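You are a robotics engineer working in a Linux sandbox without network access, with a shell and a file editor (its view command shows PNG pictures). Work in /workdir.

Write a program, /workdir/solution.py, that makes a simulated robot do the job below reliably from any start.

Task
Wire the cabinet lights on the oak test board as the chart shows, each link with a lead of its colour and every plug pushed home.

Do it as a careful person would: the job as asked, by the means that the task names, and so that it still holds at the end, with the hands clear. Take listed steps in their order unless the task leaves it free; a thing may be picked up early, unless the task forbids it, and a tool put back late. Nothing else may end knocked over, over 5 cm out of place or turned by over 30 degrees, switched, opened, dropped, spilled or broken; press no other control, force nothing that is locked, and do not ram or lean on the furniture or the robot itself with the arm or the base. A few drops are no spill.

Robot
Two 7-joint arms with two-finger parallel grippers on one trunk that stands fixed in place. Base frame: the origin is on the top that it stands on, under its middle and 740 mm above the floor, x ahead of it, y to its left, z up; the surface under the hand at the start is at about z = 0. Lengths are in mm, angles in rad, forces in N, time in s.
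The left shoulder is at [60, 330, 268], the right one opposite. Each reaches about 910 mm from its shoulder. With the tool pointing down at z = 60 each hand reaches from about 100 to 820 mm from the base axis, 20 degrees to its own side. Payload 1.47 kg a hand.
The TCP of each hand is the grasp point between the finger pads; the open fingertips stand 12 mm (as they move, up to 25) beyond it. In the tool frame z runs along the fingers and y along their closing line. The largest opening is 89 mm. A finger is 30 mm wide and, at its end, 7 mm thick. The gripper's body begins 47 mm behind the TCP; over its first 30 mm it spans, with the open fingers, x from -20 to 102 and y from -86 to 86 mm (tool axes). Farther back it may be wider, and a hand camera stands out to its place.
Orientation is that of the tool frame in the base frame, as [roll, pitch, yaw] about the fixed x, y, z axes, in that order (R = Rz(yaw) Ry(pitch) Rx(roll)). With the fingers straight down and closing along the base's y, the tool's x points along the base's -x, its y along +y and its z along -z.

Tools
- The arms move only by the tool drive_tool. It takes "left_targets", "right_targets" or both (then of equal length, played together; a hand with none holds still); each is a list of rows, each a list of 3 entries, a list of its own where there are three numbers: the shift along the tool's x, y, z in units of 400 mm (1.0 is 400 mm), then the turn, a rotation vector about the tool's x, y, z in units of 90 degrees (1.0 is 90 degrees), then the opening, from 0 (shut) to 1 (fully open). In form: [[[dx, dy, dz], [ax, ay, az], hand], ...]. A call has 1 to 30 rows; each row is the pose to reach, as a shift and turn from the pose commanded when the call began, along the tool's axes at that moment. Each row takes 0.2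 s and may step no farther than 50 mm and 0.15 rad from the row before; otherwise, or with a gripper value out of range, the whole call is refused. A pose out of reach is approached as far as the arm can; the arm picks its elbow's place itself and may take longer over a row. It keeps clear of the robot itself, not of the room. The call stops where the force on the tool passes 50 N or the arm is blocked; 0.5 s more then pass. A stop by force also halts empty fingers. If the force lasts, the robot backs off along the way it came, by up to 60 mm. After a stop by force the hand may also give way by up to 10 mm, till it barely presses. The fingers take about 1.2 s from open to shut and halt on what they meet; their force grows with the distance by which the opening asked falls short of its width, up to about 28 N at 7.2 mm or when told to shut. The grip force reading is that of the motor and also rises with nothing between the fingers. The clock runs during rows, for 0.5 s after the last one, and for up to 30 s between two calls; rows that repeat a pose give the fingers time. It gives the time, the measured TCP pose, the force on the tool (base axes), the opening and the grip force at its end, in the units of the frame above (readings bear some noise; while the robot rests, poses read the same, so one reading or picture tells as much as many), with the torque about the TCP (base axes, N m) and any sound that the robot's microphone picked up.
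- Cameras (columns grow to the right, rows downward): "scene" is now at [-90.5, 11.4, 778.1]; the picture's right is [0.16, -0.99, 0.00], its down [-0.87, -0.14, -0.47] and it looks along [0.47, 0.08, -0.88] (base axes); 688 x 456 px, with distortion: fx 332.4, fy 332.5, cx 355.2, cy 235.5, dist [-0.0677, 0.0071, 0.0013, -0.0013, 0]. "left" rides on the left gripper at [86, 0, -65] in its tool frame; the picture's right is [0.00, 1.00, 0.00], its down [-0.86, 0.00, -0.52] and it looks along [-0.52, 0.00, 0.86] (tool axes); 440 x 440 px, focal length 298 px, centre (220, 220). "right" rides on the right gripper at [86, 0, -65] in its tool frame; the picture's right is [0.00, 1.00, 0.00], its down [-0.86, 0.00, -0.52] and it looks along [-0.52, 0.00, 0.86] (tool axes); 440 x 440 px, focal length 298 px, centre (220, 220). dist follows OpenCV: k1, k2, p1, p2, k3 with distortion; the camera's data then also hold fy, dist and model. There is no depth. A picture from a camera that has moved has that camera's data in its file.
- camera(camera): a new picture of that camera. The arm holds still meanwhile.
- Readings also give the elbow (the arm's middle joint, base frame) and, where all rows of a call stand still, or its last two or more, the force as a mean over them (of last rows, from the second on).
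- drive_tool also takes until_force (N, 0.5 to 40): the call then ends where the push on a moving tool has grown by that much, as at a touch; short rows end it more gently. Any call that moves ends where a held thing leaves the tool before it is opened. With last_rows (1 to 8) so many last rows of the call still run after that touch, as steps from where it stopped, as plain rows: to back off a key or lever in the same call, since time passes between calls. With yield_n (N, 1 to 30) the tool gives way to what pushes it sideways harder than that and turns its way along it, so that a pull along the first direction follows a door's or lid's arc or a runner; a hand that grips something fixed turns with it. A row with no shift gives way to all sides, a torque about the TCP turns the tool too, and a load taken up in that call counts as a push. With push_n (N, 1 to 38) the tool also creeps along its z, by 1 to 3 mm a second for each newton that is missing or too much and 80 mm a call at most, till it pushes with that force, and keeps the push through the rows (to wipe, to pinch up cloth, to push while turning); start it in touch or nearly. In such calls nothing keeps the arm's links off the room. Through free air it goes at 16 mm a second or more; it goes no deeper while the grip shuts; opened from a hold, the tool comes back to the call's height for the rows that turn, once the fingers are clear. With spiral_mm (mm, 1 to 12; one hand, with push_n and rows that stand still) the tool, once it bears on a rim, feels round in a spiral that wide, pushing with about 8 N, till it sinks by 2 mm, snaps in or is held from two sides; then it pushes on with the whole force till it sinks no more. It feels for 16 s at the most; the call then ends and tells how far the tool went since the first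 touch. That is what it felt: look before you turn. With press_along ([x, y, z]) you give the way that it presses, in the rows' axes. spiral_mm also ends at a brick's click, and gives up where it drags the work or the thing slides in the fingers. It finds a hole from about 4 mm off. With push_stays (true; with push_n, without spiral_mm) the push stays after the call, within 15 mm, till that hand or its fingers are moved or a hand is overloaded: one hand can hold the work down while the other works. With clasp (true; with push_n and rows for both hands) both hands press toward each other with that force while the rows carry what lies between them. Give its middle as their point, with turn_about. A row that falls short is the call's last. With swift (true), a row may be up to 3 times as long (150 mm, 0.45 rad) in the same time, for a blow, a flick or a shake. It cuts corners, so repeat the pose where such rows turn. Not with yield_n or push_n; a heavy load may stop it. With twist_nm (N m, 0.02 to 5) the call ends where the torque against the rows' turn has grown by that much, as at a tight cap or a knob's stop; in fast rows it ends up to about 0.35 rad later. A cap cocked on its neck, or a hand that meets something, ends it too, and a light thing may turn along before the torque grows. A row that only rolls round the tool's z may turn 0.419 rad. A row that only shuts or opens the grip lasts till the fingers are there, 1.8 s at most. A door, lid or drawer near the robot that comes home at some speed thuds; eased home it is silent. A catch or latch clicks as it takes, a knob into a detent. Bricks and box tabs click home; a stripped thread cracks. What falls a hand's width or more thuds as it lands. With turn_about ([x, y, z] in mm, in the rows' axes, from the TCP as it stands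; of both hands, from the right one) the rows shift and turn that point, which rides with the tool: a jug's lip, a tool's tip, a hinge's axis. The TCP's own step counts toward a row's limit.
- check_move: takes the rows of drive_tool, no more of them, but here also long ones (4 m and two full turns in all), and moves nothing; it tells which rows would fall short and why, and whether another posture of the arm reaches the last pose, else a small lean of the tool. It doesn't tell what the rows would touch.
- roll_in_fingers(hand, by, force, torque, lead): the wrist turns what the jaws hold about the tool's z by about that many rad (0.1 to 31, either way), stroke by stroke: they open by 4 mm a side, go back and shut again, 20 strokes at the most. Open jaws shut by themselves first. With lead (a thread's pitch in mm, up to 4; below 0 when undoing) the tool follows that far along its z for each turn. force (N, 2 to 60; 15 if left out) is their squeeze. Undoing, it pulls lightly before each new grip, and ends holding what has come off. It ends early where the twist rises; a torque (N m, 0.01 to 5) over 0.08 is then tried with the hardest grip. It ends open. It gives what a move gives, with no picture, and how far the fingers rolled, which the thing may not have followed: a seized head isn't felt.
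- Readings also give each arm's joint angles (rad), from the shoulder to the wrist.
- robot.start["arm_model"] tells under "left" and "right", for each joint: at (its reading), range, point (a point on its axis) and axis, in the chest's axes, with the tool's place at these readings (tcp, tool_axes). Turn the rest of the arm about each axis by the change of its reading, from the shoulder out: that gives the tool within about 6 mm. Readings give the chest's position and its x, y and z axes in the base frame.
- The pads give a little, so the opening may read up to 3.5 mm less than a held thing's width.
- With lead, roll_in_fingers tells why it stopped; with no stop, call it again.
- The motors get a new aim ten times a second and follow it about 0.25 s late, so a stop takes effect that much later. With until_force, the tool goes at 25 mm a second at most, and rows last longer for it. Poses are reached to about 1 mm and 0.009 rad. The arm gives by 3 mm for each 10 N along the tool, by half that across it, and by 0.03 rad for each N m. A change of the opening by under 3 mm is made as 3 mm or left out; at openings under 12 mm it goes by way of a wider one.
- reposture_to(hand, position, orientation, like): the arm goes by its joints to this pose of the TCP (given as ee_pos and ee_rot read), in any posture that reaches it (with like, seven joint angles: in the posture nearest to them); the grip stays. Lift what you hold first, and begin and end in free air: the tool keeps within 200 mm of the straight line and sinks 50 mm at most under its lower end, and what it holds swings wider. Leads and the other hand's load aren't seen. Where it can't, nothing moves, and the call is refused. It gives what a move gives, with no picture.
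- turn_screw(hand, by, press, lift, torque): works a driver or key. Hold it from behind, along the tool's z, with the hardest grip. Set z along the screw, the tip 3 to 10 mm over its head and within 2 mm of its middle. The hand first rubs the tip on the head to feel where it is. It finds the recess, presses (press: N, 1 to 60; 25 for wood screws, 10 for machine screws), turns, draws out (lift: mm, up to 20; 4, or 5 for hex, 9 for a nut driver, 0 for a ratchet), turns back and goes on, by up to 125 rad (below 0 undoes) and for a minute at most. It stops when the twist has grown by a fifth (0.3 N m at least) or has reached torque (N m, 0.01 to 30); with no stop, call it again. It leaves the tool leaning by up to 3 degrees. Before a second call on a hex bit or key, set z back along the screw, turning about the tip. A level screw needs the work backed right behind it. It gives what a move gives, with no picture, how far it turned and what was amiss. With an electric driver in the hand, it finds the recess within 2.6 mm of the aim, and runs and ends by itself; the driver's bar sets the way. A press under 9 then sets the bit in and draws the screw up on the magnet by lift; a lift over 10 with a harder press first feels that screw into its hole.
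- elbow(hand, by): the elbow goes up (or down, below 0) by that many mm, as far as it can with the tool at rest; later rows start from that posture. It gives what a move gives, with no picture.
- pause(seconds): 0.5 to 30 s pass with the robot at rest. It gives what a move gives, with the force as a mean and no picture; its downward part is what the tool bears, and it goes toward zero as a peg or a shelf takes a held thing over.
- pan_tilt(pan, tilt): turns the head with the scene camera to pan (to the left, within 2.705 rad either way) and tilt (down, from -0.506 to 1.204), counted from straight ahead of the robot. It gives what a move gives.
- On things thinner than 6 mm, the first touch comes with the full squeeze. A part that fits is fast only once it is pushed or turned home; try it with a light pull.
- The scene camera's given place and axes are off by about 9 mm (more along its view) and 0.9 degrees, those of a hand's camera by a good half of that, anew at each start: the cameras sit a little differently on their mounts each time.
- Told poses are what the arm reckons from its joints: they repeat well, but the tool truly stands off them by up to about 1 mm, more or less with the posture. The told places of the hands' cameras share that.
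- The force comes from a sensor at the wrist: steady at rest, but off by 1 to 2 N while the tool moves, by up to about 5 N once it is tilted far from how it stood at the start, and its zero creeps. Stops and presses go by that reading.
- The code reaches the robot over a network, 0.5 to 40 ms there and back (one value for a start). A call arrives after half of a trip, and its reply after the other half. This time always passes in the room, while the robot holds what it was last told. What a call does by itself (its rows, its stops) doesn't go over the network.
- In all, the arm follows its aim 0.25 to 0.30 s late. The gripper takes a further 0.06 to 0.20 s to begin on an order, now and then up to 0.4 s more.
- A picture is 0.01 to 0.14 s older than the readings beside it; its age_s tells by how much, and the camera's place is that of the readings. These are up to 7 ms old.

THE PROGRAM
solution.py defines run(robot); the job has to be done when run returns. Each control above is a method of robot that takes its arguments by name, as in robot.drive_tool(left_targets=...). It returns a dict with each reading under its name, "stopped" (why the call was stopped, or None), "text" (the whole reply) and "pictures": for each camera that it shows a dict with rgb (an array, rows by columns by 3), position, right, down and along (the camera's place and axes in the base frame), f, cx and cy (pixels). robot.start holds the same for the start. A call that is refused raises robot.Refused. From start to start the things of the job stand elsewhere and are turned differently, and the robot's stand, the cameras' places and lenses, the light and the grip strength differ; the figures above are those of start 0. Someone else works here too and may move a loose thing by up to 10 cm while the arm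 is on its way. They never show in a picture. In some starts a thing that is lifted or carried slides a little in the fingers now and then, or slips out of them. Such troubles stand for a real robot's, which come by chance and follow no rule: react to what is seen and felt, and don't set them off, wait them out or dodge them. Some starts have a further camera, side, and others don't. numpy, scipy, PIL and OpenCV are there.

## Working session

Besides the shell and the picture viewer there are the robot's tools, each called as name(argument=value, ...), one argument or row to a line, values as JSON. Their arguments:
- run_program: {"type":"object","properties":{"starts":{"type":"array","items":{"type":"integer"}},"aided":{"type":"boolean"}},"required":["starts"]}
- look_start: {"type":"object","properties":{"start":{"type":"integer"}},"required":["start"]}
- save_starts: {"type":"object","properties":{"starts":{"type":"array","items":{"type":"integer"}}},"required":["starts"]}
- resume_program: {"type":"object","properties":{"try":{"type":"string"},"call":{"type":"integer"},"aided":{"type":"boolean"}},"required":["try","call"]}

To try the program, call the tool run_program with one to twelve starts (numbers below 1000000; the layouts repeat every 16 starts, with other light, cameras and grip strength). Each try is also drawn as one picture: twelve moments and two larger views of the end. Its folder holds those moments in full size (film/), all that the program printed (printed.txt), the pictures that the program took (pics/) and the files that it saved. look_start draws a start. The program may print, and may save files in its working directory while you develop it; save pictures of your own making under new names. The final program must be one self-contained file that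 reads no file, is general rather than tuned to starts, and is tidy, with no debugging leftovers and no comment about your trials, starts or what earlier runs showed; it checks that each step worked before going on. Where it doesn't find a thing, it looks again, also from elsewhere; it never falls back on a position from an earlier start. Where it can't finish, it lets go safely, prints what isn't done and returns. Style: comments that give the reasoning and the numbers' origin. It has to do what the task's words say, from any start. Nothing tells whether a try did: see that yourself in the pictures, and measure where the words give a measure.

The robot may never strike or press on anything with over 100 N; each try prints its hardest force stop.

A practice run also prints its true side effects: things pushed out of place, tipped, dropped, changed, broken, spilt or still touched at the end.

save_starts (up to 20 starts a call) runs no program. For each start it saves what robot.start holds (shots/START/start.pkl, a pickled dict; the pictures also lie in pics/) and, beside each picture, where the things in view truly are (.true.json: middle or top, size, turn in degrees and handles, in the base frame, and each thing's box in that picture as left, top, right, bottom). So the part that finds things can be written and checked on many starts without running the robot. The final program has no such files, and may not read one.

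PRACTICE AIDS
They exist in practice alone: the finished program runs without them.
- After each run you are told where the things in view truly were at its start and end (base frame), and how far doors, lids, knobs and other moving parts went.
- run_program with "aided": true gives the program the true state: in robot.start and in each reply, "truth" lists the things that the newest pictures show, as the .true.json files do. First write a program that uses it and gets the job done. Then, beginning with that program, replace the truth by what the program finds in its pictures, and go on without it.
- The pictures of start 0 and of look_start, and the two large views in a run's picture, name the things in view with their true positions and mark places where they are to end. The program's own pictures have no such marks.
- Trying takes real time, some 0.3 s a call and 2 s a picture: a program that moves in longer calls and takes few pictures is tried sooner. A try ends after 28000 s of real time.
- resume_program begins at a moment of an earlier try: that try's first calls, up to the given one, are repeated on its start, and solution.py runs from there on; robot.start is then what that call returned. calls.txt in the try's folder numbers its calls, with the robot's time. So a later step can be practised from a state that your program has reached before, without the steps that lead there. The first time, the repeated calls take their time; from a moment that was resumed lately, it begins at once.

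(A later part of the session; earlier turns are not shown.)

View /workdir/tmp/a.png

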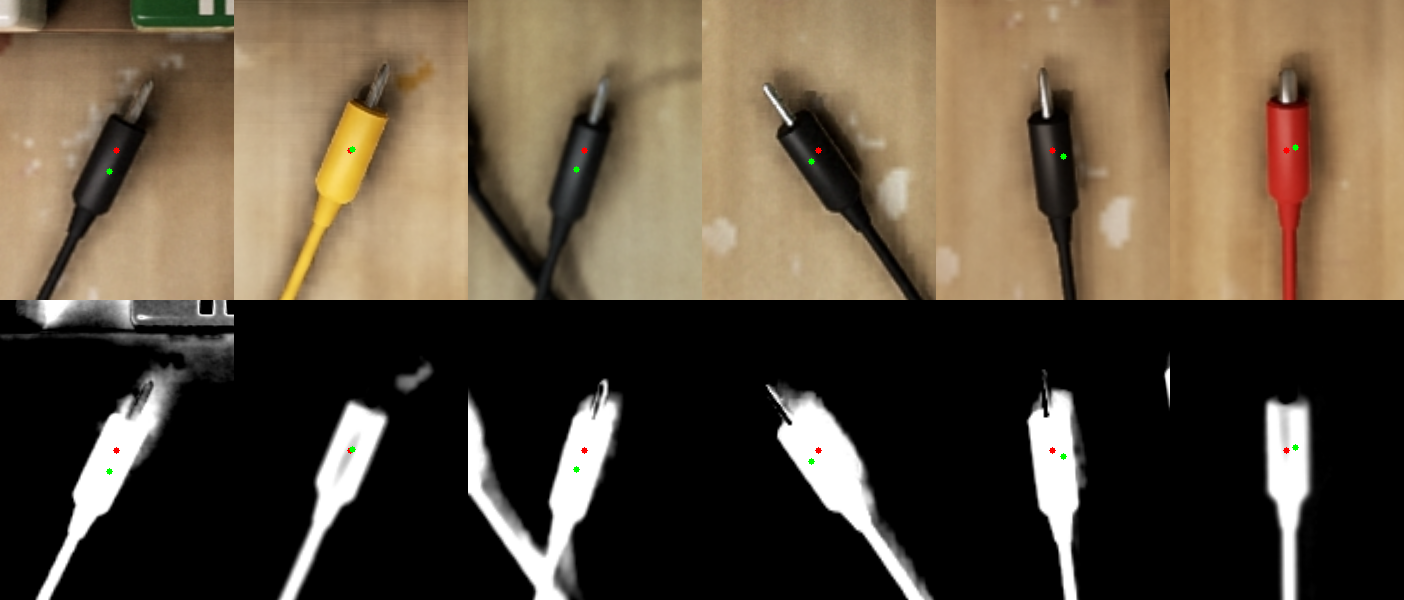

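```bash
cd /workdir && for s in 99 106 107; do grep -h -B14 "didn't snap\|no plug in" runs/024_start$s/dev.txt | grep -v view >/dev/null; grep -h -B2 -A6 -e spiral_mm runs/024_start$s/dev.txt | tr '\n' '|' | sed 's/|--|/\n/g' | grep -v "heard: snap'\]|[^|]*|[^|]*|[^|]*PLUGGED" | sed -e "s/{'push_n': 25[^}]*}/SPIRAL/" -e "s/{'push_n': 18[^}]*}/PUSH/" -e "s/{'until_force': \([0-9]\).0}/u\1/g" -e 's/stopped in row 10 (.\{4,5\} hand): it sank and bears again, or is held from two sides/SANK/' -e "s/the [a-z]* tool went since the first touch//" -e 's/stopped in row [0-9]* (.\{4,5\} hand)://g' -e 's/el \[[-0-9]*\]//g' -e 's/\[ *[0-9]*\]   //g' | cut -c1-700; done; grep -h -e spiral_mm runs/024*/dev.txt | wc -l;  grep -h -e spiral_mm runs/024*/dev.txt | grep -c snap; grep -h PRESSED runs/024*/dev.txt | grep -c SNAP; grep -h PRESSED runs/024*/dev.txt | awk '{print $NF}' | sort | uniq -c | tr '\n' ' '
```

```text
#104 9 u7 r [443.1, -244.3, 55.2] F[-0.4, 0.4, -0.1] op12.7   |#105 21 u3 r [460.9, -243.4, 55.2] F[-0.6, 0.3, 0.4] op12.7   touch |#106 10 SPIRAL r [469.6, -243.1, 56.0] F[-1.7, 0.0, -0.1] op12.7  SANK [': [6.6, 0.1, 0.8]']|#107 1  r [469.7, -243.1, 56.1] F[-0.7, 0.4, -0.1] op18.5   |#108 6 u4 r [438.7, -243.3, 39.6] F[-0.4, 0.3, -0.3] op18.5   |#109 1  r [437.5, -243.1, 39.6] F[-0.8, 0.8, 0.0] op6.4   |#110 15 PUSH r [437.9, -243.4, 38.4] F[-18.7, 0.6, -0.1] op6.4   |[  179] PRESSED SPLITTER 1 right u -48.4 opening 6.4 |#111 1  r [437.7, -243.5, 38.5] F[-0.6, 0.5, -0.3] op22.8   
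#214 14 u7 r [443.2, -244.2, 54.8] F[-0.9, 0.4, -0.8] op12.7   |#215 21 u3 r [464.4, -243.5, 55.4] F[-1.0, -0.3, -0.3] op12.7   touch |#216 10 SPIRAL r [475.0, -243.4, 55.8] F[-1.9, 0.0, -0.3] op12.7  SANK [': [8.9, 0.0, 0.5]']|#217 1  r [474.9, -243.3, 55.9] F[-1.4, 0.7, -0.1] op17.9   |#218 7 u4 r [438.4, -243.4, 38.8] F[-0.5, 0.1, -0.3] op18.5   |#219 1  r [438.4, -243.4, 38.7] F[-0.2, 0.6, -0.6] op6.0   |#220 15 PUSH r [440.4, -243.5, 37.5] F[-18.1, 0.0, 0.2] op6.0   ['heard: snap']|[  403] PRESSED SPLITTER 1 right u -45.9 opening 6.0 SNAP|#221 1  r [440.4, -243.5, 37.8] F[-0.5, 0.2, -0.5] op22.8   
#428 12 u7 r [441.1, -468.9, 54.5] F[-0.9, 0.0, 0.6] op12.9   |#429 21 u3 r [465.1, -470.0, 55.2] F[-1.3, 0.3, 0.0] op12.9   |#430 10 SPIRAL r [472.8, -469.9, 55.7] F[-2.1, 0.1, 0.0] op12.9  SANK [': [5.2, 0.0, 0.3]']|#431 1  r [472.9, -469.9, 55.7] F[-1.3, 0.3, 0.5] op18.5   |#432 7 u4 r [436.4, -469.5, 39.5] F[-0.6, 0.2, 0.5] op18.5   |#433 1  r [436.0, -469.2, 39.2] F[-1.1, 0.8, 0.3] op6.3   |#434 15 PUSH r [436.3, -469.1, 37.4] F[-18.8, 0.8, 1.1] op6.3   |[  524] PRESSED SINK IN right u -48.2 opening 6.3 |#435 1  r [436.1, -469.2, 37.8] F[-1.1, 0.6, 0.5] op22.9   
#493 11 u7 r [441.1, -469.3, 55.0] F[-1.3, 0.6, 0.5] op11.8   |#494 21 u3 r [464.1, -469.0, 54.8] F[-1.3, 0.0, 0.7] op11.8   touch |#495 10 SPIRAL r [475.3, -470.0, 55.9] F[-2.7, 0.0, 0.9] op11.8  SANK [': [8.5, 0.1, 0.4]']|#496 1  r [475.2, -470.1, 55.9] F[-2.5, 0.1, 0.9] op17.8   |#497 8 u4 r [436.9, -469.1, 39.0] F[-1.2, 0.7, 0.5] op18.1   |#498 1  r [436.3, -468.9, 38.7] F[-0.6, 0.3, 0.4] op5.5   |#499 15 PUSH r [439.0, -469.7, 38.0] F[-18.7, 0.4, 1.5] op5.5   ['heard: snap']|[  652] PRESSED SINK IN right u -45.5 opening 5.5 SNAP|#500 1  r [438.9, -469.7, 38.1] F[-1.2, 0.5, 0.4] op22.9   
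#666 11 u7 r [441.4, -236.4, 54.9] F[-1.0, 0.6, 0.1] op11.8   |#667 21 u3 r [461.2, -237.5, 54.5] F[-1.3, 0.5, 0.2] op11.8   touch |#668 10 SPIRAL r [470.1, -236.7, 56.3] F[-2.5, 0.5, -0.1] op11.8  SANK [': [8.8, 0.7, 1.7]']|#669 1  r [470.1, -236.7, 56.3] F[-0.8, 0.6, 0.2] op18.1   |#670 7 u4 r [437.1, -237.2, 39.1] F[-0.8, 0.3, 0.2] op18.1   |#671 1  r [437.0, -237.4, 38.8] F[-1.0, 0.4, 0.3] op6.3   |#672 15 PUSH r [437.5, -237.0, 36.7] F[-16.5, 1.6, 0.5] op6.3   |[  964] PRESSED SPLITTER 2 right u -47.3 opening 6.3 |#673 1  r [437.4, -237.0, 36.9] F[-1.0, 0.6, 0.2] op22.9   
#694 13 u7 r [441.3, -237.2, 54.9] F[-0.4, 0.7, 0.0] op12.9   |#695 21 u3 r [461.3, -237.4, 54.8] F[-1.1, 0.7, -0.2] op12.9   touch |#696 10 SPIRAL r [469.8, -236.7, 55.8] F[-2.3, 0.9, -0.8] op12.6  SANK [': [8.4, 0.6, 1.0]']|#697 1  r [469.9, -236.7, 55.8] F[-1.2, 0.5, 0.0] op18.1   |#698 7 u4 r [435.9, -237.7, 39.5] F[-0.9, 0.6, 0.1] op18.1   |#699 1  r [436.1, -237.6, 39.6] F[-0.5, 0.6, -0.2] op6.3   |#700 15 PUSH r [436.7, -237.8, 37.5] F[-18.9, 0.1, 1.4] op6.3   |[ 1017] PRESSED SPLITTER 2 right u -48.1 opening 6.3 |#701 1  r [436.5, -237.8, 37.7] F[-1.0, 0.6, 0.1] op22.9   
#746 16 u7 r [441.7, -64.3, 54.1] F[-1.3, 0.4, -0.2] op12.9   |#747 21 u3 r [461.6, -64.1, 54.2] F[-1.3, 0.5, 0.1] op12.9   touch |#748 10 SPIRAL r [471.6, -64.9, 56.0] F[-2.6, 0.6, -0.3] op12.9  SANK [': [9.9, -0.5, 1.7]']|#749 1  r [471.7, -64.8, 56.0] F[-1.1, 0.6, 0.0] op18.5   |#750 7 u4 r [436.7, -63.7, 39.8] F[-1.0, 0.7, 0.0] op18.5   |#751 1  r [436.7, -63.6, 39.8] F[-0.9, 0.6, 0.0] op5.9   |#752 15 PUSH r [436.8, -64.2, 38.1] F[-17.9, 0.0, 1.2] op6.3   |[ 1111] PRESSED HOB IN right u -48.2 opening 6.3 |#753 1  r [436.6, -64.3, 38.4] F[-0.8, 0.5, -0.3] op22.9   
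#786 8 u7 r [441.9, -64.5, 55.0] F[-1.0, 0.5, -0.3] op12.9   |#787 21 u3 r [464.3, -64.3, 55.0] F[-1.1, 0.4, -0.1] op12.9   touch |#788 10 SPIRAL r [475.3, -64.4, 55.6] F[-1.8, 0.4, -0.3] op12.9  SANK [': [9.0, 0.2, 0.5]']|#789 1  r [475.3, -64.4, 55.6] F[-1.6, 0.2, 0.1] op18.5   |#790 7 u4 r [436.7, -64.2, 39.8] F[-0.8, 0.4, -0.3] op18.5   |#791 1  r [436.6, -64.2, 39.7] F[-0.9, 0.4, -0.1] op5.5   |#792 15 PUSH r [438.9, -64.9, 38.1] F[-17.5, 1.2, -0.4] op5.5   ['heard: snap']|[ 1179] PRESSED HOB IN right u -46.1 opening 5.5 SNAP|#793 1  r [438.9, -64.9, 38.3] F[-1.1, 0.4, -0.2] op22.9   
#366 14 u7 r [395.3, -63.7, 54.1] F[0.1, -0.5, -0.2] op12.9   |#367 21 u3 r [406.2, -62.8, 54.1] F[-0.7, -0.5, -0.4] op12.9   touch |#368 10 SPIRAL r [411.5, -64.6, 58.4] F[-1.2, -0.7, -0.4] op12.9  SANK [': [5.1, -1.5, 4.6]']|#369 1  r [411.5, -64.6, 58.3] F[0.1, -0.2, -0.3] op18.5   |#370 5 u4 r [390.2, -63.1, 39.5] F[-0.1, -0.8, -0.3] op18.5   |#371 1  r [390.2, -63.2, 39.5] F[-0.1, -0.6, -0.3] op0.0   |[  561] PRINT Setback: HOB IN: there is no plug in HOB IN.|#372 1  r [390.2, -63.1, 39.4] F[-0.1, -0.6, -0.3] op22.8   |#373 4  r [390.3, -63.2, 114.7] F[0.0, -0.5, -0.2] op22.8   
#383 10 u7 r [395.3, -62.9, 54.9] F[-0.3, -0.4, -0.3] op12.9   |#384 21 u3 r [407.7, -63.0, 54.6] F[-0.9, -0.7, 0.1] op12.9   touch |#385 10 SPIRAL r [413.6, -64.5, 57.5] F[-0.8, -0.4, -0.8] op12.9  SANK [': [5.9, -1.3, 2.7]']|#386 1  r [413.7, -64.5, 57.5] F[-0.2, -0.5, 0.0] op18.2   |#387 5 u4 r [389.9, -63.5, 39.5] F[-0.2, -0.5, 0.1] op18.2   |#388 1  r [389.9, -63.5, 39.4] F[-0.1, -0.4, 0.2] op12.5   |#389 1  r [389.9, -63.5, 39.4] F[0.0, -0.4, -0.1] op18.2   |#390 1 u4 r [384.6, -63.1, 38.3] F[0.2, -0.6, -0.1] op18.2   |#391 1  r [384.6, -63.0, 39.3] F[0.4, -0.2, 0.0] op6.9   
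#414 9 u7 r [395.2, -63.3, 54.6] F[-0.1, -0.6, -0.2] op12.5   |#415 21 u3 r [406.1, -63.0, 54.4] F[-0.9, -0.7, 0.0] op12.5   touch |#416 10 SPIRAL r [416.6, -64.0, 55.9] F[-0.8, -0.5, -0.7] op11.9  SANK [': [10.5, -0.8, 1.4]']|#417 1  r [416.6, -63.9, 55.9] F[0.0, -0.4, 0.0] op17.5   |#418 6 u4 r [390.4, -63.2, 39.0] F[0.0, -0.6, -0.1] op17.5   |#419 1  r [390.3, -63.2, 38.9] F[-0.3, -0.6, 0.2] op7.3   |#420 15 PUSH r [390.7, -63.8, 37.5] F[-18.1, -0.3, 1.1] op7.3   |[  652] PRESSED HOB IN right u -47.7 opening 7.3 |#421 1  r [390.7, -63.9, 37.7] F[-0.1, -0.2, -0.1] op22.8   
#442 11 u7 r [395.6, -62.2, 54.8] F[0.0, -0.7, -0.4] op12.9   |#443 20 u3 r [404.7, -63.2, 55.3] F[-0.3, -0.9, -0.1] op12.9   touch |#444 10 SPIRAL r [415.2, -64.2, 54.9] F[-0.3, -0.4, -1.1] op11.9  SANK [': [10.2, -1.1, -0.4]']|#445 1  r [415.2, -64.2, 55.0] F[0.0, -0.5, -0.3] op17.5   |#446 5 u4 r [389.9, -63.2, 39.3] F[0.1, -0.4, 0.0] op18.2   |#447 1  r [389.9, -63.3, 39.2] F[0.1, -0.6, 0.0] op7.3   |#448 15 PUSH r [390.2, -63.6, 37.4] F[-16.8, 0.1, 0.4] op7.3   |[  705] PRESSED HOB IN right u -48.2 opening 7.3 |#449 1  r [390.1, -63.8, 37.7] F[0.4, -0.3, -0.2] op22.8   
#470 9 u7 r [395.3, -63.2, 54.4] F[-0.2, -0.7, -0.3] op12.5   |#471 21 u3 r [407.3, -64.0, 54.8] F[-0.6, -0.8, -0.2] op12.5   touch |#472 10 SPIRAL r [417.5, -64.3, 55.7] F[-1.4, -0.5, -0.4] op11.9  SANK [': [10.2, -0.5, 0.9]']|#473 1  r [417.5, -64.3, 55.6] F[0.0, -0.6, -0.1] op17.5   |#474 6 u4 r [390.1, -63.4, 39.3] F[0.0, -0.4, -0.3] op17.5   |#475 1  r [390.0, -63.5, 39.2] F[-0.1, -0.7, -0.1] op7.3   |#476 15 PUSH r [390.2, -63.5, 37.7] F[-17.5, -0.4, 0.2] op7.3   |[  757] PRESSED HOB IN right u -48.2 opening 7.3 |#477 1  r [390.1, -63.6, 37.9] F[0.0, -0.2, -0.1] op22.8   
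#498 10 u7 r [395.3, -64.1, 54.8] F[-0.2, -0.4, -0.2] op12.5   |#499 21 u3 r [406.4, -64.4, 55.8] F[-0.6, -1.3, 0.5] op12.5   touch |#500 10 SPIRAL r [415.9, -64.7, 55.2] F[-0.6, -0.4, -0.2] op11.9  SANK [': [8.3, -0.3, -0.4]']|#501 1  r [416.0, -64.7, 55.2] F[0.1, -0.4, -0.2] op17.5   |#502 6 u4 r [390.2, -63.5, 39.1] F[0.3, -0.5, 0.0] op17.5   |#503 1  r [390.5, -63.0, 38.7] F[-0.2, -1.8, 0.2] op7.3   |#504 15 PUSH r [390.7, -63.2, 38.0] F[-17.6, 0.1, 0.8] op7.3   |[  811] PRESSED HOB IN right u -47.7 opening 7.3 |#505 1  r [390.6, -63.2, 38.3] F[0.2, -0.4, 0.2] op22.8   
157
134
11
      1 2.3       2 2.4       2 2.8       7 3.0       7 5.2       3 5.3       6 5.5      38 5.6       9 5.7      24 5.9      21 6.0       3 6.1      13 6.3       1 6.4      11 6.5       1 6.9       1 7.1       4 7.3      11 SNAP 
```

```bash
cd /workdir && cat build.sh && wc -l src/*.py && cat src/p1_base.py src/p2_board.py
```

```text
#!/bin/sh
# usage: build.sh final | dev [held]
cd /workdir
cat src/p[1-6]_*.py > solution.py
if [ "$1" = dev ]; then echo "DEV_HELD = ${2:-0}" >> solution.py; cat src/dev.py >> solution.py; fi
python3 -c "import ast;ast.parse(open('solution.py').read())" && wc -l solution.py
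   91 src/dev.py
   21 src/e1.py
   25 src/e2.py
   24 src/e3.py
   29 src/e4.py
   17 src/e5.py
   22 src/e6.py
   59 src/explib.py
  216 src/p1_base.py
  120 src/p2_board.py
  296 src/p3_leads.py
  373 src/p4_plan.py
  170 src/p5_arms.py
  502 src/p6_job.py
 1965 total
import contextlib
import itertools

import cv2
import numpy as np
from scipy.ndimage import gaussian_filter1d, map_coordinates, maximum_filter, uniform_filter
from scipy.optimize import least_squares, minimize
from scipy.spatial.transform import Rotation

# ---------------------------------------------------------------------------
# The job and the things (lengths in mm, angles in rad, forces in N)
# ---------------------------------------------------------------------------

# The chart's rows: socket, colour of the lead, socket.
CHART = (
    ("SENSOR OUT", "yellow", "DIMMER SENSOR"),
    ("DRIVER OUT", "red", "DIMMER IN"),
    ("DIMMER OUT", "red", "SPLITTER IN"),
    ("SPLITTER 1", "black", "HOB IN"),
    ("SPLITTER 2", "black", "SINK IN"),
    ("SPLITTER 3", "black", "WINDOW IN"),
)
COLOURS = ("yellow", "red", "black")

# The board's own frame: u leads from the modules' common front into them, v
# along the board to the left. These sizes were triangulated in close pictures.
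SOCKET_V = {
    "SENSOR OUT": 404.0, "DRIVER OUT": 269.0, "DIMMER SENSOR": 175.0,
    "DIMMER IN": 129.0, "DIMMER OUT": 83.0, "HOB IN": 0.0, "SPLITTER IN": -85.0,
    "SPLITTER 1": -129.0, "SPLITTER 2": -173.0, "SPLITTER 3": -217.0,
    "WINDOW IN": -304.0, "SINK IN": -405.0,
}
SOCKET_COLOUR = {name: colour for a, colour, b in CHART for name in (a, b)}
SOCKET_Z = 36.0
DIMMER_V, SPLITTER_V, BOARD_V = (60.0, 198.0), (-242.0, -62.0), (-455.0, 448.0)
BOARD_TOP, MODULE_TOP, MODULE_DEPTH = 18.0, 58.0, 64.0
BOARD_LIP = 4.0                   # the oak stands out so far before the modules

# A plug: tapered sleeve, round body, pin. Its place is the middle of its body.
BODY_RADIUS = 6.5
BODY_HALF = 14.0
SLEEVE_END = 24.0                 # the cord begins so far behind the middle
PIN_LENGTH = {"yellow": 14.0, "red": 10.0, "black": 14.0}
PIN_RADIUS = {"yellow": 1.75, "red": 2.75, "black": 1.75}
CORD_RADIUS = 2.0
CORD_LENGTH = 390.0               # from sleeve to sleeve


# ---------------------------------------------------------------------------
# Small geometry
# ---------------------------------------------------------------------------

def heading(yaw):
    """Level unit vectors along a yaw and to the left of it."""
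    c, s = np.cos(yaw), np.sin(yaw)
    return np.array([c, s]), np.array([-s, c])


def wrap(angle):
    return (angle + np.pi) % (2 * np.pi) - np.pi


def at_height(xy, z):
    xy = np.asarray(xy, float)
    return np.concatenate([xy, np.broadcast_to(z, xy.shape[:-1])[..., None]], -1)


def tool_axes(yaw=0.0, tilt=0.0):
    """Fingers down and the camera towards the yaw; a tilt swings the fingertips that way too."""
    return Rotation.from_euler("ZYX", [yaw, -tilt, np.pi]).as_matrix()


def fingertip(opening):
    """How far the fingertips stand beyond the TCP: they swing on 55 mm links."""
    return np.sqrt(55.0 ** 2 - (opening / 2 - 9.0) ** 2) - 30.0


def distance_to_course(points, course):
    """How far each point is from a line of straight pieces."""
    start, run = course[:-1], np.diff(course, axis=0)
    offset = np.asarray(points)[..., None, :] - start
    share = np.clip((offset * run).sum(-1) / np.maximum((run ** 2).sum(-1), 1e-6), 0, 1)
    return np.linalg.norm(offset - share[..., None] * run, axis=-1).min(-1)


def sample(image, uv):
    """Bilinear look-up at (column, row) positions; 0 outside the image."""
    return map_coordinates(image, [uv[..., 1], uv[..., 0]], order=1)


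# ---------------------------------------------------------------------------
# The hand cameras
# ---------------------------------------------------------------------------

# The nominal mount in the tool frame, from the robot's description.
MOUNT_PLACE = np.array([86.0, 0.0, -65.0])
MOUNT_AXES = (Rotation.from_euler("y", -0.5435).as_matrix()
              @ np.array([[0.0, -1, 0], [1, 0, 0], [0, 0, 1]]))

# Straight stretches of a finger's outline: from, to, outward, number of points.
# In tool axes, y counted from the pad's face and z from the fingertip.
FINGER_EDGES = (
    ((16.1, 3.0, -1.7), (16.1, 6.0, -1.7), (0, 0, 1), 4),
    ((16.1, 7.0, -4.5), (16.1, 7.0, -16.5), (0, 1, 0), 8),
    ((9.5, 0.2, -0.45), (-10.5, 0.2, -0.45), (0, -1, 0), 10),
    ((-14.5, 0.2, -7.5), (-14.5, 0.2, -35.5), (0, -1, 0), 12),
)
# Boxes that hold a finger and its links, in the same measure: x, y, z ranges.
FINGER_BOXES = (
    ((-17, 17), (-1, 8), (-45, 1)),
    ((-16, 16), (0, 14), (-50, -17)),
    ((-18, 18), (3, 26), (-75, -38)),
    ((-18, 18), (10, 60), (-75, -52)),
)


def on_finger(points, opening, side):
    return (points + [0, opening / 2, fingertip(opening)]) * [1, side, 1]


class View:
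    """A picture with its camera's place and axes in some frame."""

    def __init__(self, rgb, place, axes, lens):
        self.rgb = np.asarray(rgb, np.float32)
        self.place, self.axes, self.lens = place, axes, lens
        self.free = np.ones(self.rgb.shape[:2], np.float32)   # 0 on the fingers

    def project(self, points):
        f, cx, cy = self.lens
        q = (np.asarray(points, float) - self.place) @ self.axes
        return q[..., :2] / np.maximum(q[..., 2:], 1.0) * f + [cx - 0.5, cy - 0.5]

    def look_up(self, points):
        """Colours at a grid of points, and whether each is in free view."""
        uv = self.project(points).astype(np.float32)
        rgb = cv2.remap(self.rgb, uv, None, cv2.INTER_LINEAR, borderMode=cv2.BORDER_REPLICATE)
        return rgb, cv2.remap(self.free, uv, None, cv2.INTER_LINEAR) > 0.99

    def at_level(self, points, z):
        """Where the lines of sight through these points meet the height z."""
        way = np.asarray(points, float) - self.place
        return (self.place + way * (z - self.place[2]) / way[..., 2:])[..., :2]


def mount_pose(error):
    """The camera in the tool frame, given its shift and turn off the nominal."""
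    return MOUNT_PLACE + error[:3], MOUNT_AXES @ Rotation.from_rotvec(error[3:6]).as_matrix()


def finger_outline(opening, error, lens):
    """Pixels along both fingers' outlines, with their outward normals."""
    points, ahead, outside = [], [], []
    for side, (a, b, out, count) in itertools.product((1, -1), FINGER_EDGES):
        line = np.linspace(a, b, count)
        points.append(on_finger(line, opening, side))
        ahead.append(on_finger(line + 0.01 * np.subtract(b, a), opening, side))
        outside.append(on_finger(line + 0.1 * np.array(out), opening, side))
    view = View(np.zeros((1, 1, 3)), *mount_pose(error), lens)
    p, q, o = (view.project(np.vstack(v)) for v in (points, ahead, outside))
    normal = (q - p)[:, ::-1] * [1, -1]
    normal *= np.sign(((o - p) * normal).sum(1))[:, None]
    return p, normal / np.linalg.norm(normal, axis=1)[:, None]


def fit_mount(shots, lens):
    """Find how a hand camera really sits, from its black fingers' outlines.

    shots holds (rgb, opening) pairs. Gives the mount's error (shift, turn, and
    by how many pixels blur eats into the fingers) and the share of the outline
    that agrees with it.
    """
    shots = [(np.asarray(rgb, np.float32).max(2), opening) for rgb, opening in shots]

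    # A shift of up to 20 mm first, by the brightness step across the outline.
    steps = np.arange(-20.0, 20.1)
    shifts = np.array(list(itertools.product(steps, steps, steps[::4]))) @ MOUNT_AXES.T
    contrast = np.zeros(len(shifts))
    for grey, opening in shots:
        soft = cv2.GaussianBlur(np.minimum(grey, 90), (0, 0), 1.5)
        points = np.vstack([on_finger(np.linspace(a, b, n // 2), opening, side)
                            for side in (1, -1) for a, b, _, n in FINGER_EDGES])
        normal = finger_outline(opening, np.zeros(6), lens)[1][::2]
        uv = View(grey, MOUNT_PLACE, MOUNT_AXES, lens).project(points - shifts[:, None])
        contrast += (sample(soft, uv + 3 * normal) - sample(soft, uv - 3 * normal)).sum(1)
    error = np.r_[shifts[contrast.argmax()], np.zeros(4)]

    def misfit(e, seen):
        off = []
        for (_, opening), (edge, sharp) in zip(shots, seen):
            p, normal = finger_outline(opening, e, lens)
            off.append((((edge - p) * normal).sum(1) + e[6])[sharp])
        return np.concatenate(off + [e[:3] / 10, e[3:6] / 0.01, e[6:]])

    for reach in (6, 3, 2):
        across = np.arange(-reach - 4, reach + 4.1, 0.25)
        seen = []
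        for grey, opening in shots:
            p, normal = finger_outline(opening, error, lens)
            profile = sample(grey, p[:, None] + normal[:, None] * across[:, None])
            rise = gaussian_filter1d(profile, 4, axis=1, order=1)
            rise = (rise * (np.roll(profile, 12, 1) < 70))[:, 16:-16]
            seen.append((p + normal * across[16:-16][rise.argmax(1), None], rise.max(1) > 1.5))
        error = least_squares(misfit, error, args=(seen,), loss="soft_l1", f_scale=0.4).x
    agreeing = (np.abs(misfit(error, seen)[:-7]) < 1.0).sum()
    return error, agreeing / sum(len(edge) for edge, _ in seen)


def finger_mask(opening, error, lens, shape):
    """1 where the picture is free of the hand's own fingers."""
    free = np.ones(shape, np.float32)
    view = View(np.zeros((1, 1, 3)), *mount_pose(error), lens)
    for side, box in itertools.product((1, -1), FINGER_BOXES):
        corners = on_finger(np.array(list(itertools.product(*box)), float), opening, side)
        cv2.fillConvexPoly(free, cv2.convexHull(view.project(corners).round().astype(np.int32)), 0)
    return cv2.erode(free, np.ones((3, 3)))


# ---------------------------------------------------------------------------
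# Finding the board and its sockets
# ---------------------------------------------------------------------------

class Board:
    """The board's place: the origin of its frame in the base frame, and its yaw."""

    def __init__(self, origin, yaw):
        self.origin, self.yaw = np.asarray(origin, float), float(yaw)
        self.into, self.along = heading(self.yaw)

    def point(self, u, v):
        return self.origin + np.multiply.outer(u, self.into) + np.multiply.outer(v, self.along)

    def uv(self, xy):
        offset = np.asarray(xy)[..., :2] - self.origin
        return offset @ self.into, offset @ self.along

    def socket(self, name):
        return self.point(0.0, SOCKET_V[name])

    def covers(self, xy, margin=0.0):
        """Whether points lie on the board or behind it."""
        u, v = self.uv(xy)
        return (u > -BOARD_LIP - margin) & (v > BOARD_V[0] - margin) & (v < BOARD_V[1] + margin)


def find_board(views):
    """Place the board by its blue dimmer and green splitter; None if not seen.

    The chart shows the same colours, but never as two such blocks in a row
    with bare oak before them.
    """
    probes = []
    for view in views:
        r, g, b = np.moveaxis(cv2.GaussianBlur(view.rgb, (0, 0), 1.5), 2, 0)
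        light = r + g + b + 30
        blue = np.clip((b - r) / light / 0.12, 0, 1) * (b > g)
        green = np.clip((g - np.maximum(r, b)) / light / 0.08, 0, 1)
        for tint, (v0, v1) in ((blue, DIMMER_V), (green, SPLITTER_V)):
            run = np.linspace(v0 + 5, v1 - 5, 10)
            inside = ([(u, v, MODULE_TOP) for u in (6, 25, MODULE_DEPTH - 5) for v in run]
                      + [(0, v, BOARD_TOP + 8) for v in run])
            outside = ([(u, v, z) for u, z in ((-BOARD_LIP, 8), (-25, 0)) for v in run]
                       + [(u, v, MODULE_TOP) for u in (5, 20, 35, 50) for v in (v0 - 9, v1 + 9)]
                       + [(0, v, z) for z in (28, 38, 48) for v in (v0 - 6, v1 + 6)])
            probes.append((view, tint * view.free, np.array(inside), np.array(outside)))

    def fit(origins, yaw):
        """The share of the two blocks that is seen in its colour, 0 to 1."""
        into, along = heading(yaw)
        shares = []
        for view, tint, *groups in probes:
            within, around = (
                sample(tint, view.project(at_height(
                    origins[:, None] + g[:, :1] * into + g[:, 1:2] * along, g[:, 2]))).mean(1)
                for g in groups)
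            shares.append(within - around)
        return np.reshape(shares, (len(views), 2, -1)).max(0).mean(0)

    origins = np.array(list(itertools.product(np.arange(380.0, 660, 9), np.arange(-260.0, 260, 9))))
    tries = [(fit(origins, yaw), yaw) for yaw in np.arange(-0.3, 0.31, 0.05)]
    shares, yaw = max(tries, key=lambda t: t[0].max())
    first = np.r_[origins[shares.argmax()], yaw * 200]
    best = minimize(lambda p: -fit(p[None, :2], p[2] / 200)[0], first, method="Nelder-Mead",
                    options={"initial_simplex": first + np.vstack([np.zeros(3), 5 * np.eye(3)])})
    return Board(best.x[:2], best.x[2] / 200) if -best.fun > 0.5 else None


def find_socket(view, board, name, reach):
    """Places on the table's plan where a socket may be, within reach of the board's; best first.

    It shows as a black hole with something lighter all round it: its metal rim.
    """
    step, hole = 0.25, PIN_RADIUS[SOCKET_COLOUR[name]]
    half = int((reach + 5) / step)
    dz, dv = np.mgrid[-half:half + 1, -half:half + 1] * step
    face = at_height(board.point(0 * dv, SOCKET_V[name] + dv), SOCKET_Z + dz)
    rgb, free = view.look_up(face)
    grey = np.sqrt(rgb.mean(2) + 4)
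    ky, kx = np.mgrid[-18:19, -18:19] * step
    radius, sector = np.hypot(kx, ky), np.floor(np.arctan2(ky, kx) / (np.pi / 3)) % 6

    def mean_over(mask):
        return cv2.filter2D(grey, -1, (mask / mask.sum()).astype(np.float32))

    rim = np.array([mean_over((np.abs(radius - hole - 0.8) < 0.4) & (sector == k)) for k in range(6)])
    score = (rim.min(0) + rim.mean(0)) / 2 - mean_over(radius < hole - 0.3)
    usable = (np.hypot(dv, dz) <= reach) & (cv2.erode(free.astype(np.uint8), np.ones((37, 37))) > 0)
    peaks = np.argwhere(usable & (score > 0.35) & (score == maximum_filter(score, 21)))
    places = []
    for peak in sorted(map(tuple, peaks), key=lambda peak: -score[peak])[:3]:
        weight = np.maximum(score - 0.7 * score[peak], 0) * (np.hypot(dv - dv[peak], dz - dz[peak]) < 2.5)
        places.append(view.at_level(np.average(face.reshape(-1, 3), 0, weight.ravel()), SOCKET_Z))
    return places


def fit_board(views, board, reach, tolerance):
    """Place the board by the sockets in some near views; None if too few agree.

    A letter can pass for a socket, so the place is taken from the two
    sightings that most others agree with, and then fitted to all of those.
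    """
    sightings = [(v, *place) for view in views for name, v in SOCKET_V.items()
                 if abs(v - board.uv(view.place)[1]) < 95
                 for place in find_socket(view, board, name, reach)]
    v, seen = np.reshape(sightings, (-1, 3))[:, 0], np.reshape(sightings, (-1, 3))[:, 1:]

    def fit(chosen):
        (along, origin) = np.polyfit(v[chosen], seen[chosen], 1)
        fitted = Board(origin, np.arctan2(-along[0], along[1]))
        fitted.origin += (seen - fitted.point(0 * v, v))[chosen].mean(0)
        return fitted

    agreeing = max((np.hypot(*(fit([a, b]).point(0 * v, v) - seen).T) < tolerance
                    for a, b in itertools.permutations(range(len(v)), 2) if v[a] - v[b] > 150),
                   key=np.sum, default=np.zeros(0))
    return fit(agreeing) if agreeing.sum() >= 1.5 * len(views) and np.ptp(v[agreeing]) > 250 else None
```

```bash
cd /workdir && cat src/p3_leads.py
```

```text
# ---------------------------------------------------------------------------
# Finding plugs and cords
# ---------------------------------------------------------------------------

def paint(view, board):
    """Give a view its tints: how much of each lead's colour every pixel holds.

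    Each pixel is set against the bare wood around it, which takes out the
    light and the camera's cast. Against wood, red plastic keeps its red but
    loses 0.65 of its green, and yellow has 0.6 less blue than green. Black
    keeps a fifth of the light, or in its gleams at least loses the wood's
    warmth; shadows keep more than half of both.
    """
    height, width = view.free.shape
    f, cx, cy = view.lens
    rows, columns = np.mgrid[:height, :width] + 0.5
    rays = np.stack([(columns - cx) / f, (rows - cy) / f, np.ones_like(rows)], -1) @ view.axes.T
    rays[..., 2] = np.minimum(rays[..., 2], -0.05)
    on_table = (view.free > 0) & ~board.covers(view.at_level(view.place + rays, 0.0), 3.0)
    if on_table.sum() < 500:
        on_table = view.free > 0
    wood = np.where(on_table[..., None], view.rgb, np.median(view.rgb[on_table], 0))
    wood = cv2.resize(wood, None, fx=0.25, fy=0.25, interpolation=cv2.INTER_AREA).astype(np.uint8)
    window = int(80.0 * f / view.place[2] / 4) | 1       # 80 mm: six plugs wide
    wood = cv2.resize(cv2.medianBlur(wood, window), (width, height)).astype(np.float32)
    rgb = cv2.GaussianBlur(view.rgb, (0, 0), 0.6)
    r, g, b = np.moveaxis(rgb / (wood + 1), 2, 0)
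    warmth = (rgb[..., 0] - rgb[..., 2]) / np.maximum(wood[..., 0] - wood[..., 2], 25)
    red, yellow = (r - g - 0.05) / 0.55, (g - b - 0.05) / 0.45
    light, coloured = np.maximum(r, g), 2 * np.maximum(red, 0) + 2 * np.maximum(yellow, 0)
    black = np.maximum((0.6 - light) / 0.34, np.minimum((0.47 - warmth) / 0.26, (0.9 - r) / 0.2))
    # Blur pales a thin black cord, but it still takes half the light off its sides; stains take a quarter.
    thin = (0.75 - light / cv2.morphologyEx(np.clip(light, 0.01, 1), cv2.MORPH_CLOSE, np.ones((9, 9)))) / 0.35

    def tints(gain, dark):
        return {name: np.clip(tint, 0, 1) * view.free
                for name, tint in zip(COLOURS, (gain * yellow, gain * red, np.minimum(dark, 1) - coloured))}

    view.plug_tints, view.tints = tints(1.0, black), tints(1.4, np.maximum(black, thin))
    view.board = board
    return view


def patch(along, across):
    """Points in a plug's own frame, mirrored about its axis."""
    return np.array([(s, side * t) for s in along for t in across for side in (1, -1)], float)


# Where a plug seen from above shows its colour and where it doesn't, with weights.
PLUG_PATTERN = (
    (patch(np.arange(-12, 13, 3), (1.5, 4.0, 5.5)), 1.0),     # body
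    (patch(np.arange(-31, -15, 3), (0.7,)), 0.35),            # sleeve and cord
    (patch(np.arange(-12, 13, 3), (8.5, 10.5)), -0.5),        # beside the body
    (patch(np.arange(-28, -17, 3), (5.5, 7.0)), -0.2),        # beside the sleeve
    (patch((16.5, 18.5, 21), (4.0, 6.0)), -0.3),              # beside the pin
    (patch(np.arange(23, 39, 3), (0.7,)), -0.35),             # the pin's tip and beyond
)
PATTERN_POINTS = np.vstack([points for points, _ in PLUG_PATTERN])
PATTERN_WEIGHTS = np.concatenate([np.full(len(p), w / len(p)) for p, w in PLUG_PATTERN])
PATTERN_BODY = len(PLUG_PATTERN[0][0])


class Plug:
    """A plug lying on the table: its colour, middle and the yaw of its pin."""

    def __init__(self, colour, xy, yaw, score=0.0):
        self.colour, self.xy, self.yaw, self.score = colour, np.asarray(xy, float), wrap(yaw), score

    def point(self, along, across=0.0):
        ahead, left = heading(self.yaw)
        return self.xy + np.multiply.outer(along, ahead) + np.multiply.outer(across, left)


def plug_scores(view, colour, poses):
    """How well a plug at each (x, y, yaw) suits the picture: 1.35 at best."""
    c, s = np.cos(poses[:, 2:]), np.sin(poses[:, 2:])
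    along, across = PATTERN_POINTS.T
    xy = np.stack([poses[:, :1] + c * along - s * across, poses[:, 1:2] + s * along + c * across], -1)
    tint = sample(view.plug_tints[colour], view.project(at_height(xy, BODY_RADIUS))) * ~view.board.covers(xy, 5.0)
    # A gap in the body tells more against a plug than a cord beside it does.
    gap = 1 - tint[:, :PATTERN_BODY].mean(1)
    return tint @ PATTERN_WEIGHTS - gap


def fit_plug(view, colour, xy, yaws):
    """The plug that suits the picture best within some 8 mm of a place."""
    steps = np.arange(-6.0, 6.1, 3)
    poses = np.array(list(itertools.product(xy[0] + steps, xy[1] + steps, yaws)))
    for shift, turn in ((1.5, 0.08), (0.7, 0.04), (0.3, 0.015), (0, 0)):
        scores = plug_scores(view, colour, poses)
        best = poses[scores.argmax()]
        poses = best + np.array(list(itertools.product((-2, -1, 0, 1, 2), repeat=3))) * [shift, shift, turn]
    return Plug(colour, best[:2], best[2], scores.max())


def right_way_round(view, plug):
    """A crowded plug looks much the same from both ends, but only one has a cord behind it."""
    turned = fit_plug(view, plug.colour, plug.xy, plug.yaw + np.pi + np.linspace(-0.3, 0.3, 3))
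    return max((plug, turned), key=lambda p: p.score - Trace([view], p, BODY_RADIUS, 60.0).steps[-1][:, 3].min() / 12)


def find_plugs(view, board, colour, plugged):
    """All loose plugs of a colour that a picture shows whole, given the sockets that are filled."""
    x, y = np.meshgrid(np.arange(60.0, 640, 1.5), np.arange(-640.0, 640, 1.5), indexing="ij")
    grid = np.stack([x, y], -1)
    tint = sample(view.plug_tints[colour], view.project(at_height(grid, BODY_RADIUS)))
    # Only a plug's body fills a disc 10 mm wide; a cord fills half of it.
    disc = cv2.getStructuringElement(cv2.MORPH_ELLIPSE, (7, 7)).astype(np.float32)
    filled = cv2.GaussianBlur(cv2.filter2D(tint, -1, disc / disc.sum()), (0, 0), 2.5)
    peaks = (filled > 0.55) & (filled == maximum_filter(filled, 7)) & ~board.covers(grid, 4.0)
    yaws = np.arange(-np.pi, np.pi, np.pi / 12)
    plugs = [fit_plug(view, colour, xy, yaws) for xy in grid[peaks]]
    # Two plugs that touch make a single peak.
    beside = [plug.point(0.0, side * 2.3 * BODY_RADIUS) for plug in plugs for side in (1, -1)]
    plugs += [fit_plug(view, colour, xy, yaws) for xy in beside
              if filled.flat[np.abs(grid - xy).sum(-1).argmin()] > 0.55 and not board.covers(xy, 4.0)]
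    plugs = [right_way_round(view, plug) if 0.3 < plug.score < 1.0 else plug for plug in plugs]
    outline = np.array([-30.0, -14, -14, 14, 14, 26]), np.array([0.0, 9, -9, 9, -9, 0])

    def in_socket(plug):
        """Seen from over the board, a plug that is in seems to lie on the table before it."""
        u, v = board.uv(view.at_level(at_height(plug.xy, BODY_RADIUS), SOCKET_Z))
        return u > -2 * BODY_HALF and any(SOCKET_COLOUR[name] == colour and abs(v - SOCKET_V[name]) < 9
                                          for name in plugged)

    return [plug for plug in plugs if plug.score > 0.3 and not in_socket(plug)
            and sample(view.free, view.project(at_height(plug.point(*outline), BODY_RADIUS))).min() > 0.9]


def distinct(plugs):
    """The best of each group of sightings that overlap, best first."""
    kept = []
    for plug in sorted(plugs, key=lambda p: -p.score):
        spine = plug.point(np.array([-10.0, 0, 10]))
        if all(np.linalg.norm(spine[:, None] - other.point(np.array([-10.0, 0, 10])), axis=2).min() > 8
               for other in kept):
            kept.append(plug)
    return kept


def tints_at(views, points):
    """Every colour's tint at some points, each from the nearest view that shows it.

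    The last entry is 1 where no view does.
    """
    found = np.zeros((len(COLOURS),) + points.shape[:-1])
    nearest = np.full(points.shape[:-1], np.inf)
    for view in views:
        uv = view.project(points)
        distance = np.linalg.norm(points - view.place, axis=-1)
        better = (sample(view.free, uv) > 0.99) & (distance < nearest)
        nearest[better] = distance[better]
        found[:, better] = [sample(view.tints[colour], uv[better]) for colour in COLOURS]
    return dict(zip(COLOURS + ("unseen",), [*found, np.isinf(nearest) * 1.0]))


def socket_filled(views, board, name):
    """Whether a plug's body stands out of a socket; None if that isn't in view.

    Any view may show a solid patch of 18 by 10 mm there. From high up, a
    camera's last 0.02 rad of error are 8 mm.
    """
    u, v = np.meshgrid(np.arange(-32.0, 4, 2), np.arange(-12.0, 12.1, 2))
    tints = [tints_at([view], at_height(board.point(u, SOCKET_V[name] + v), SOCKET_Z)) for view in views]
    solid = [uniform_filter(tint[SOCKET_COLOUR[name]], (5, 9), mode="constant").max()
             for tint in tints if tint["unseen"].mean() < 0.1]
    return bool(max(solid) > 0.8) if solid else None


class Trace:
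    """The likeliest ways that a cord takes from a plug, to beyond its middle.

    A beam search: every step costs for the colour it lacks and for its bend,
    so that a way keeps straight on where cords cross.
    """
    STEP, BEAM = 4.0, 250
    TURNS = np.array([-0.45, -0.3, -0.18, -0.08, 0, 0.08, 0.18, 0.3, 0.45])

    def __init__(self, views, plug, z, length=CORD_LENGTH / 2 + 40):
        ways = np.array([[*plug.point(-SLEEVE_END, t), plug.yaw + np.pi + a, 0.0, 0]
                         for t in (-3, -1.5, 0, 1.5, 3) for a in (-0.1, 0, 0.1)])
        self.steps = [ways]                  # rows of x, y, heading, cost, parent
        for step in range(1, int(length / self.STEP)):
            parent = np.repeat(np.arange(len(ways)), len(self.TURNS))
            turn = np.tile(self.TURNS, len(ways))
            way = ways[parent, 2] + turn
            xy = ways[parent, :2] + self.STEP * heading(way)[0].T
            tints = tints_at(views, at_height(xy, sag(z, step * self.STEP)))
            hidden = np.max([t for name, t in tints.items() if name != plug.colour], 0)
            seen = np.maximum(np.minimum(tints[plug.colour] * 1.9, 1), 0.7 * hidden)
            seen *= ~views[0].board.covers(xy, 3.0)
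            cost = ways[parent, 3] + 1 - seen + 6 * turn ** 2
            order = np.argsort(cost + 6 * (1 - seen))     # ways that are on a cord now stay in the running
            cells = np.round(np.c_[xy / 2.0, wrap(way) / 0.2]) @ [1e6, 1e3, 1]
            keep = order[np.sort(np.unique(cells[order], return_index=True)[1])[:self.BEAM]]
            ways = np.c_[xy, way, cost, parent][keep]
            self.steps.append(ways)

    def path(self, step, index):
        points = []
        for ways in self.steps[step::-1]:
            points.append(ways[index, :2])
            index = int(ways[index, 4])
        return np.array(points[::-1])

    def join(self, other):
        """The cost and the course of the best cord from this plug to another."""
        half = int(CORD_LENGTH / 2 / self.STEP)
        mine, best = self.steps[half], (np.inf,)
        for step in range(half - 8, len(other.steps)):
            theirs = other.steps[step]
            gap = np.linalg.norm(mine[:, None, :2] - theirs[:, :2], axis=2)
            kink = wrap(mine[:, None, 2] - theirs[:, 2] - np.pi)
            cost = (mine[:, None, 3] + theirs[:, 3] + gap / 2 + 6 * kink ** 2
                    + ((step - half) * self.STEP / 15) ** 2)
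            best = min(best, (cost.min(), step, *np.unravel_index(cost.argmin(), cost.shape)))
        cost, step, i, j = best
        return cost, np.vstack([self.path(half, i), other.path(step, j)[::-1]])


def sag(z, run):
    """A cord's height so far behind a plug at height z: it is down within 90 mm."""
    return CORD_RADIUS + (z - CORD_RADIUS) * (1 + np.cos(np.pi * np.minimum(run / 90.0, 1))) / 2


def cord_profile(views, end):
    """A lead from one plug's front to the other's, as (x, y, z) every 4 mm.

    The cord's height is where near views from several sides agree on it, kept
    smooth along the cord by dynamic programming. It is good to about 1 mm.
    """
    course = gaussian_filter1d(end.cord, 1.5, axis=0, mode="nearest")
    run = np.gradient(course, axis=0)
    normal = run[:, ::-1] * [1, -1] / np.maximum(np.linalg.norm(run, axis=1, keepdims=True), 0.1)
    offsets, heights = np.arange(-6.0, 6.1, 0.5), np.arange(-3.0, 16.1, 0.5)
    places = course[:, None] + offsets[:, None] * normal[:, None]
    points = at_height(np.repeat(places[:, :, None], len(heights), 2), heights)
    votes = np.zeros(points.shape[:-1])
    for view in views:
        uv = view.project(points)
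        ridge = cv2.GaussianBlur(view.plug_tints[end.colour], (0, 0), 0.6 * CORD_RADIUS * view.lens[0] / view.place[2])
        votes += sample(ridge, uv) * (sample(view.free, uv).min((1, 2), keepdims=True) > 0.99) / len(views)
    best, trail = votes[0], []
    for vote in votes[1:]:
        aside = best - 0.06 * np.subtract.outer(offsets, offsets)[:, :, None] ** 2
        upward = aside.max(1)[:, None] - 0.09 * np.subtract.outer(heights, heights) ** 2
        trail.append((aside.argmax(1), upward.argmax(2)))
        best = upward.max(2) + vote
    i, j = np.unravel_index(best.argmax(), best.shape)
    cord = [points[-1, i, j]]
    for k in range(len(trail) - 1, -1, -1):
        j = trail[k][1][i, j]
        i = trail[k][0][i, j]
        cord.append(points[k, i, j])
    first, last = (at_height(e.plug.point(np.arange(BODY_HALF, -SLEEVE_END, -Trace.STEP)), BODY_RADIUS)
                   for e in (end, end.other))
    return np.vstack([first, cord[::-1], last[::-1]])


def side_of(points, course):
    """Each point's distance from a course, positive on its left, and the nearest place on it."""
    offset = np.asarray(points)[..., None, :] - course
    nearest = np.linalg.norm(offset, axis=-1).argmin(-1)
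    run, offset = np.gradient(course, axis=0)[nearest], points - course[nearest]
    left = run[..., 0] * offset[..., 1] - run[..., 1] * offset[..., 0]
    return np.sign(left) * distance_to_course(points, course), nearest


def crossings(a, b):
    """Where two leads' profiles cross: the index on each, and whether a is on top.

    Where they touch, pictures show one cord, so the heights are compared just
    before and after. If a leaves on the side that it came from, but the two
    have changed places in height, they are twisted round each other.
    """
    side = side_of(a[:, :2], b[:, :2])[0]
    touching = np.flatnonzero(np.abs(side) < 2 * CORD_RADIUS + 1.5)
    found = []
    for zone in np.split(touching, np.flatnonzero(np.diff(touching) > 2) + 1):
        if len(zone) == 0 or zone[0] == 0 or zone[-1] == len(a) - 1:
            continue
        i = zone[0] - 1, zone[-1] + 1
        j = np.flatnonzero(distance_to_course(b[:, :2], a[i[0]:i[1] + 1, :2]) < 2 * CORD_RADIUS + 1.5)
        j = max(j[0] - 1, 0), min(j[-1] + 1, len(b) - 1)
        a_z, b_z = ([lead[max(k[0] - 3, 0):k[0] + 2, 2].mean(), lead[k[1] - 1:k[1] + 4, 2].mean()]
                    for lead, k in ((a, i), (b, j)))
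        if (a[i[1]] - a[i[0]]) @ (b[j[1]] - b[j[0]]) < 0:
            j, b_z = j[::-1], b_z[::-1]
        higher = np.subtract(a_z, b_z)
        if side[i[0]] * side[i[1]] < 0:
            found.append((np.mean(i), np.mean(j), higher.sum() > 0))
        elif higher.min() < -1.0 and higher.max() > 1.0:
            found += zip(i, j, higher > 0)
    return found
```

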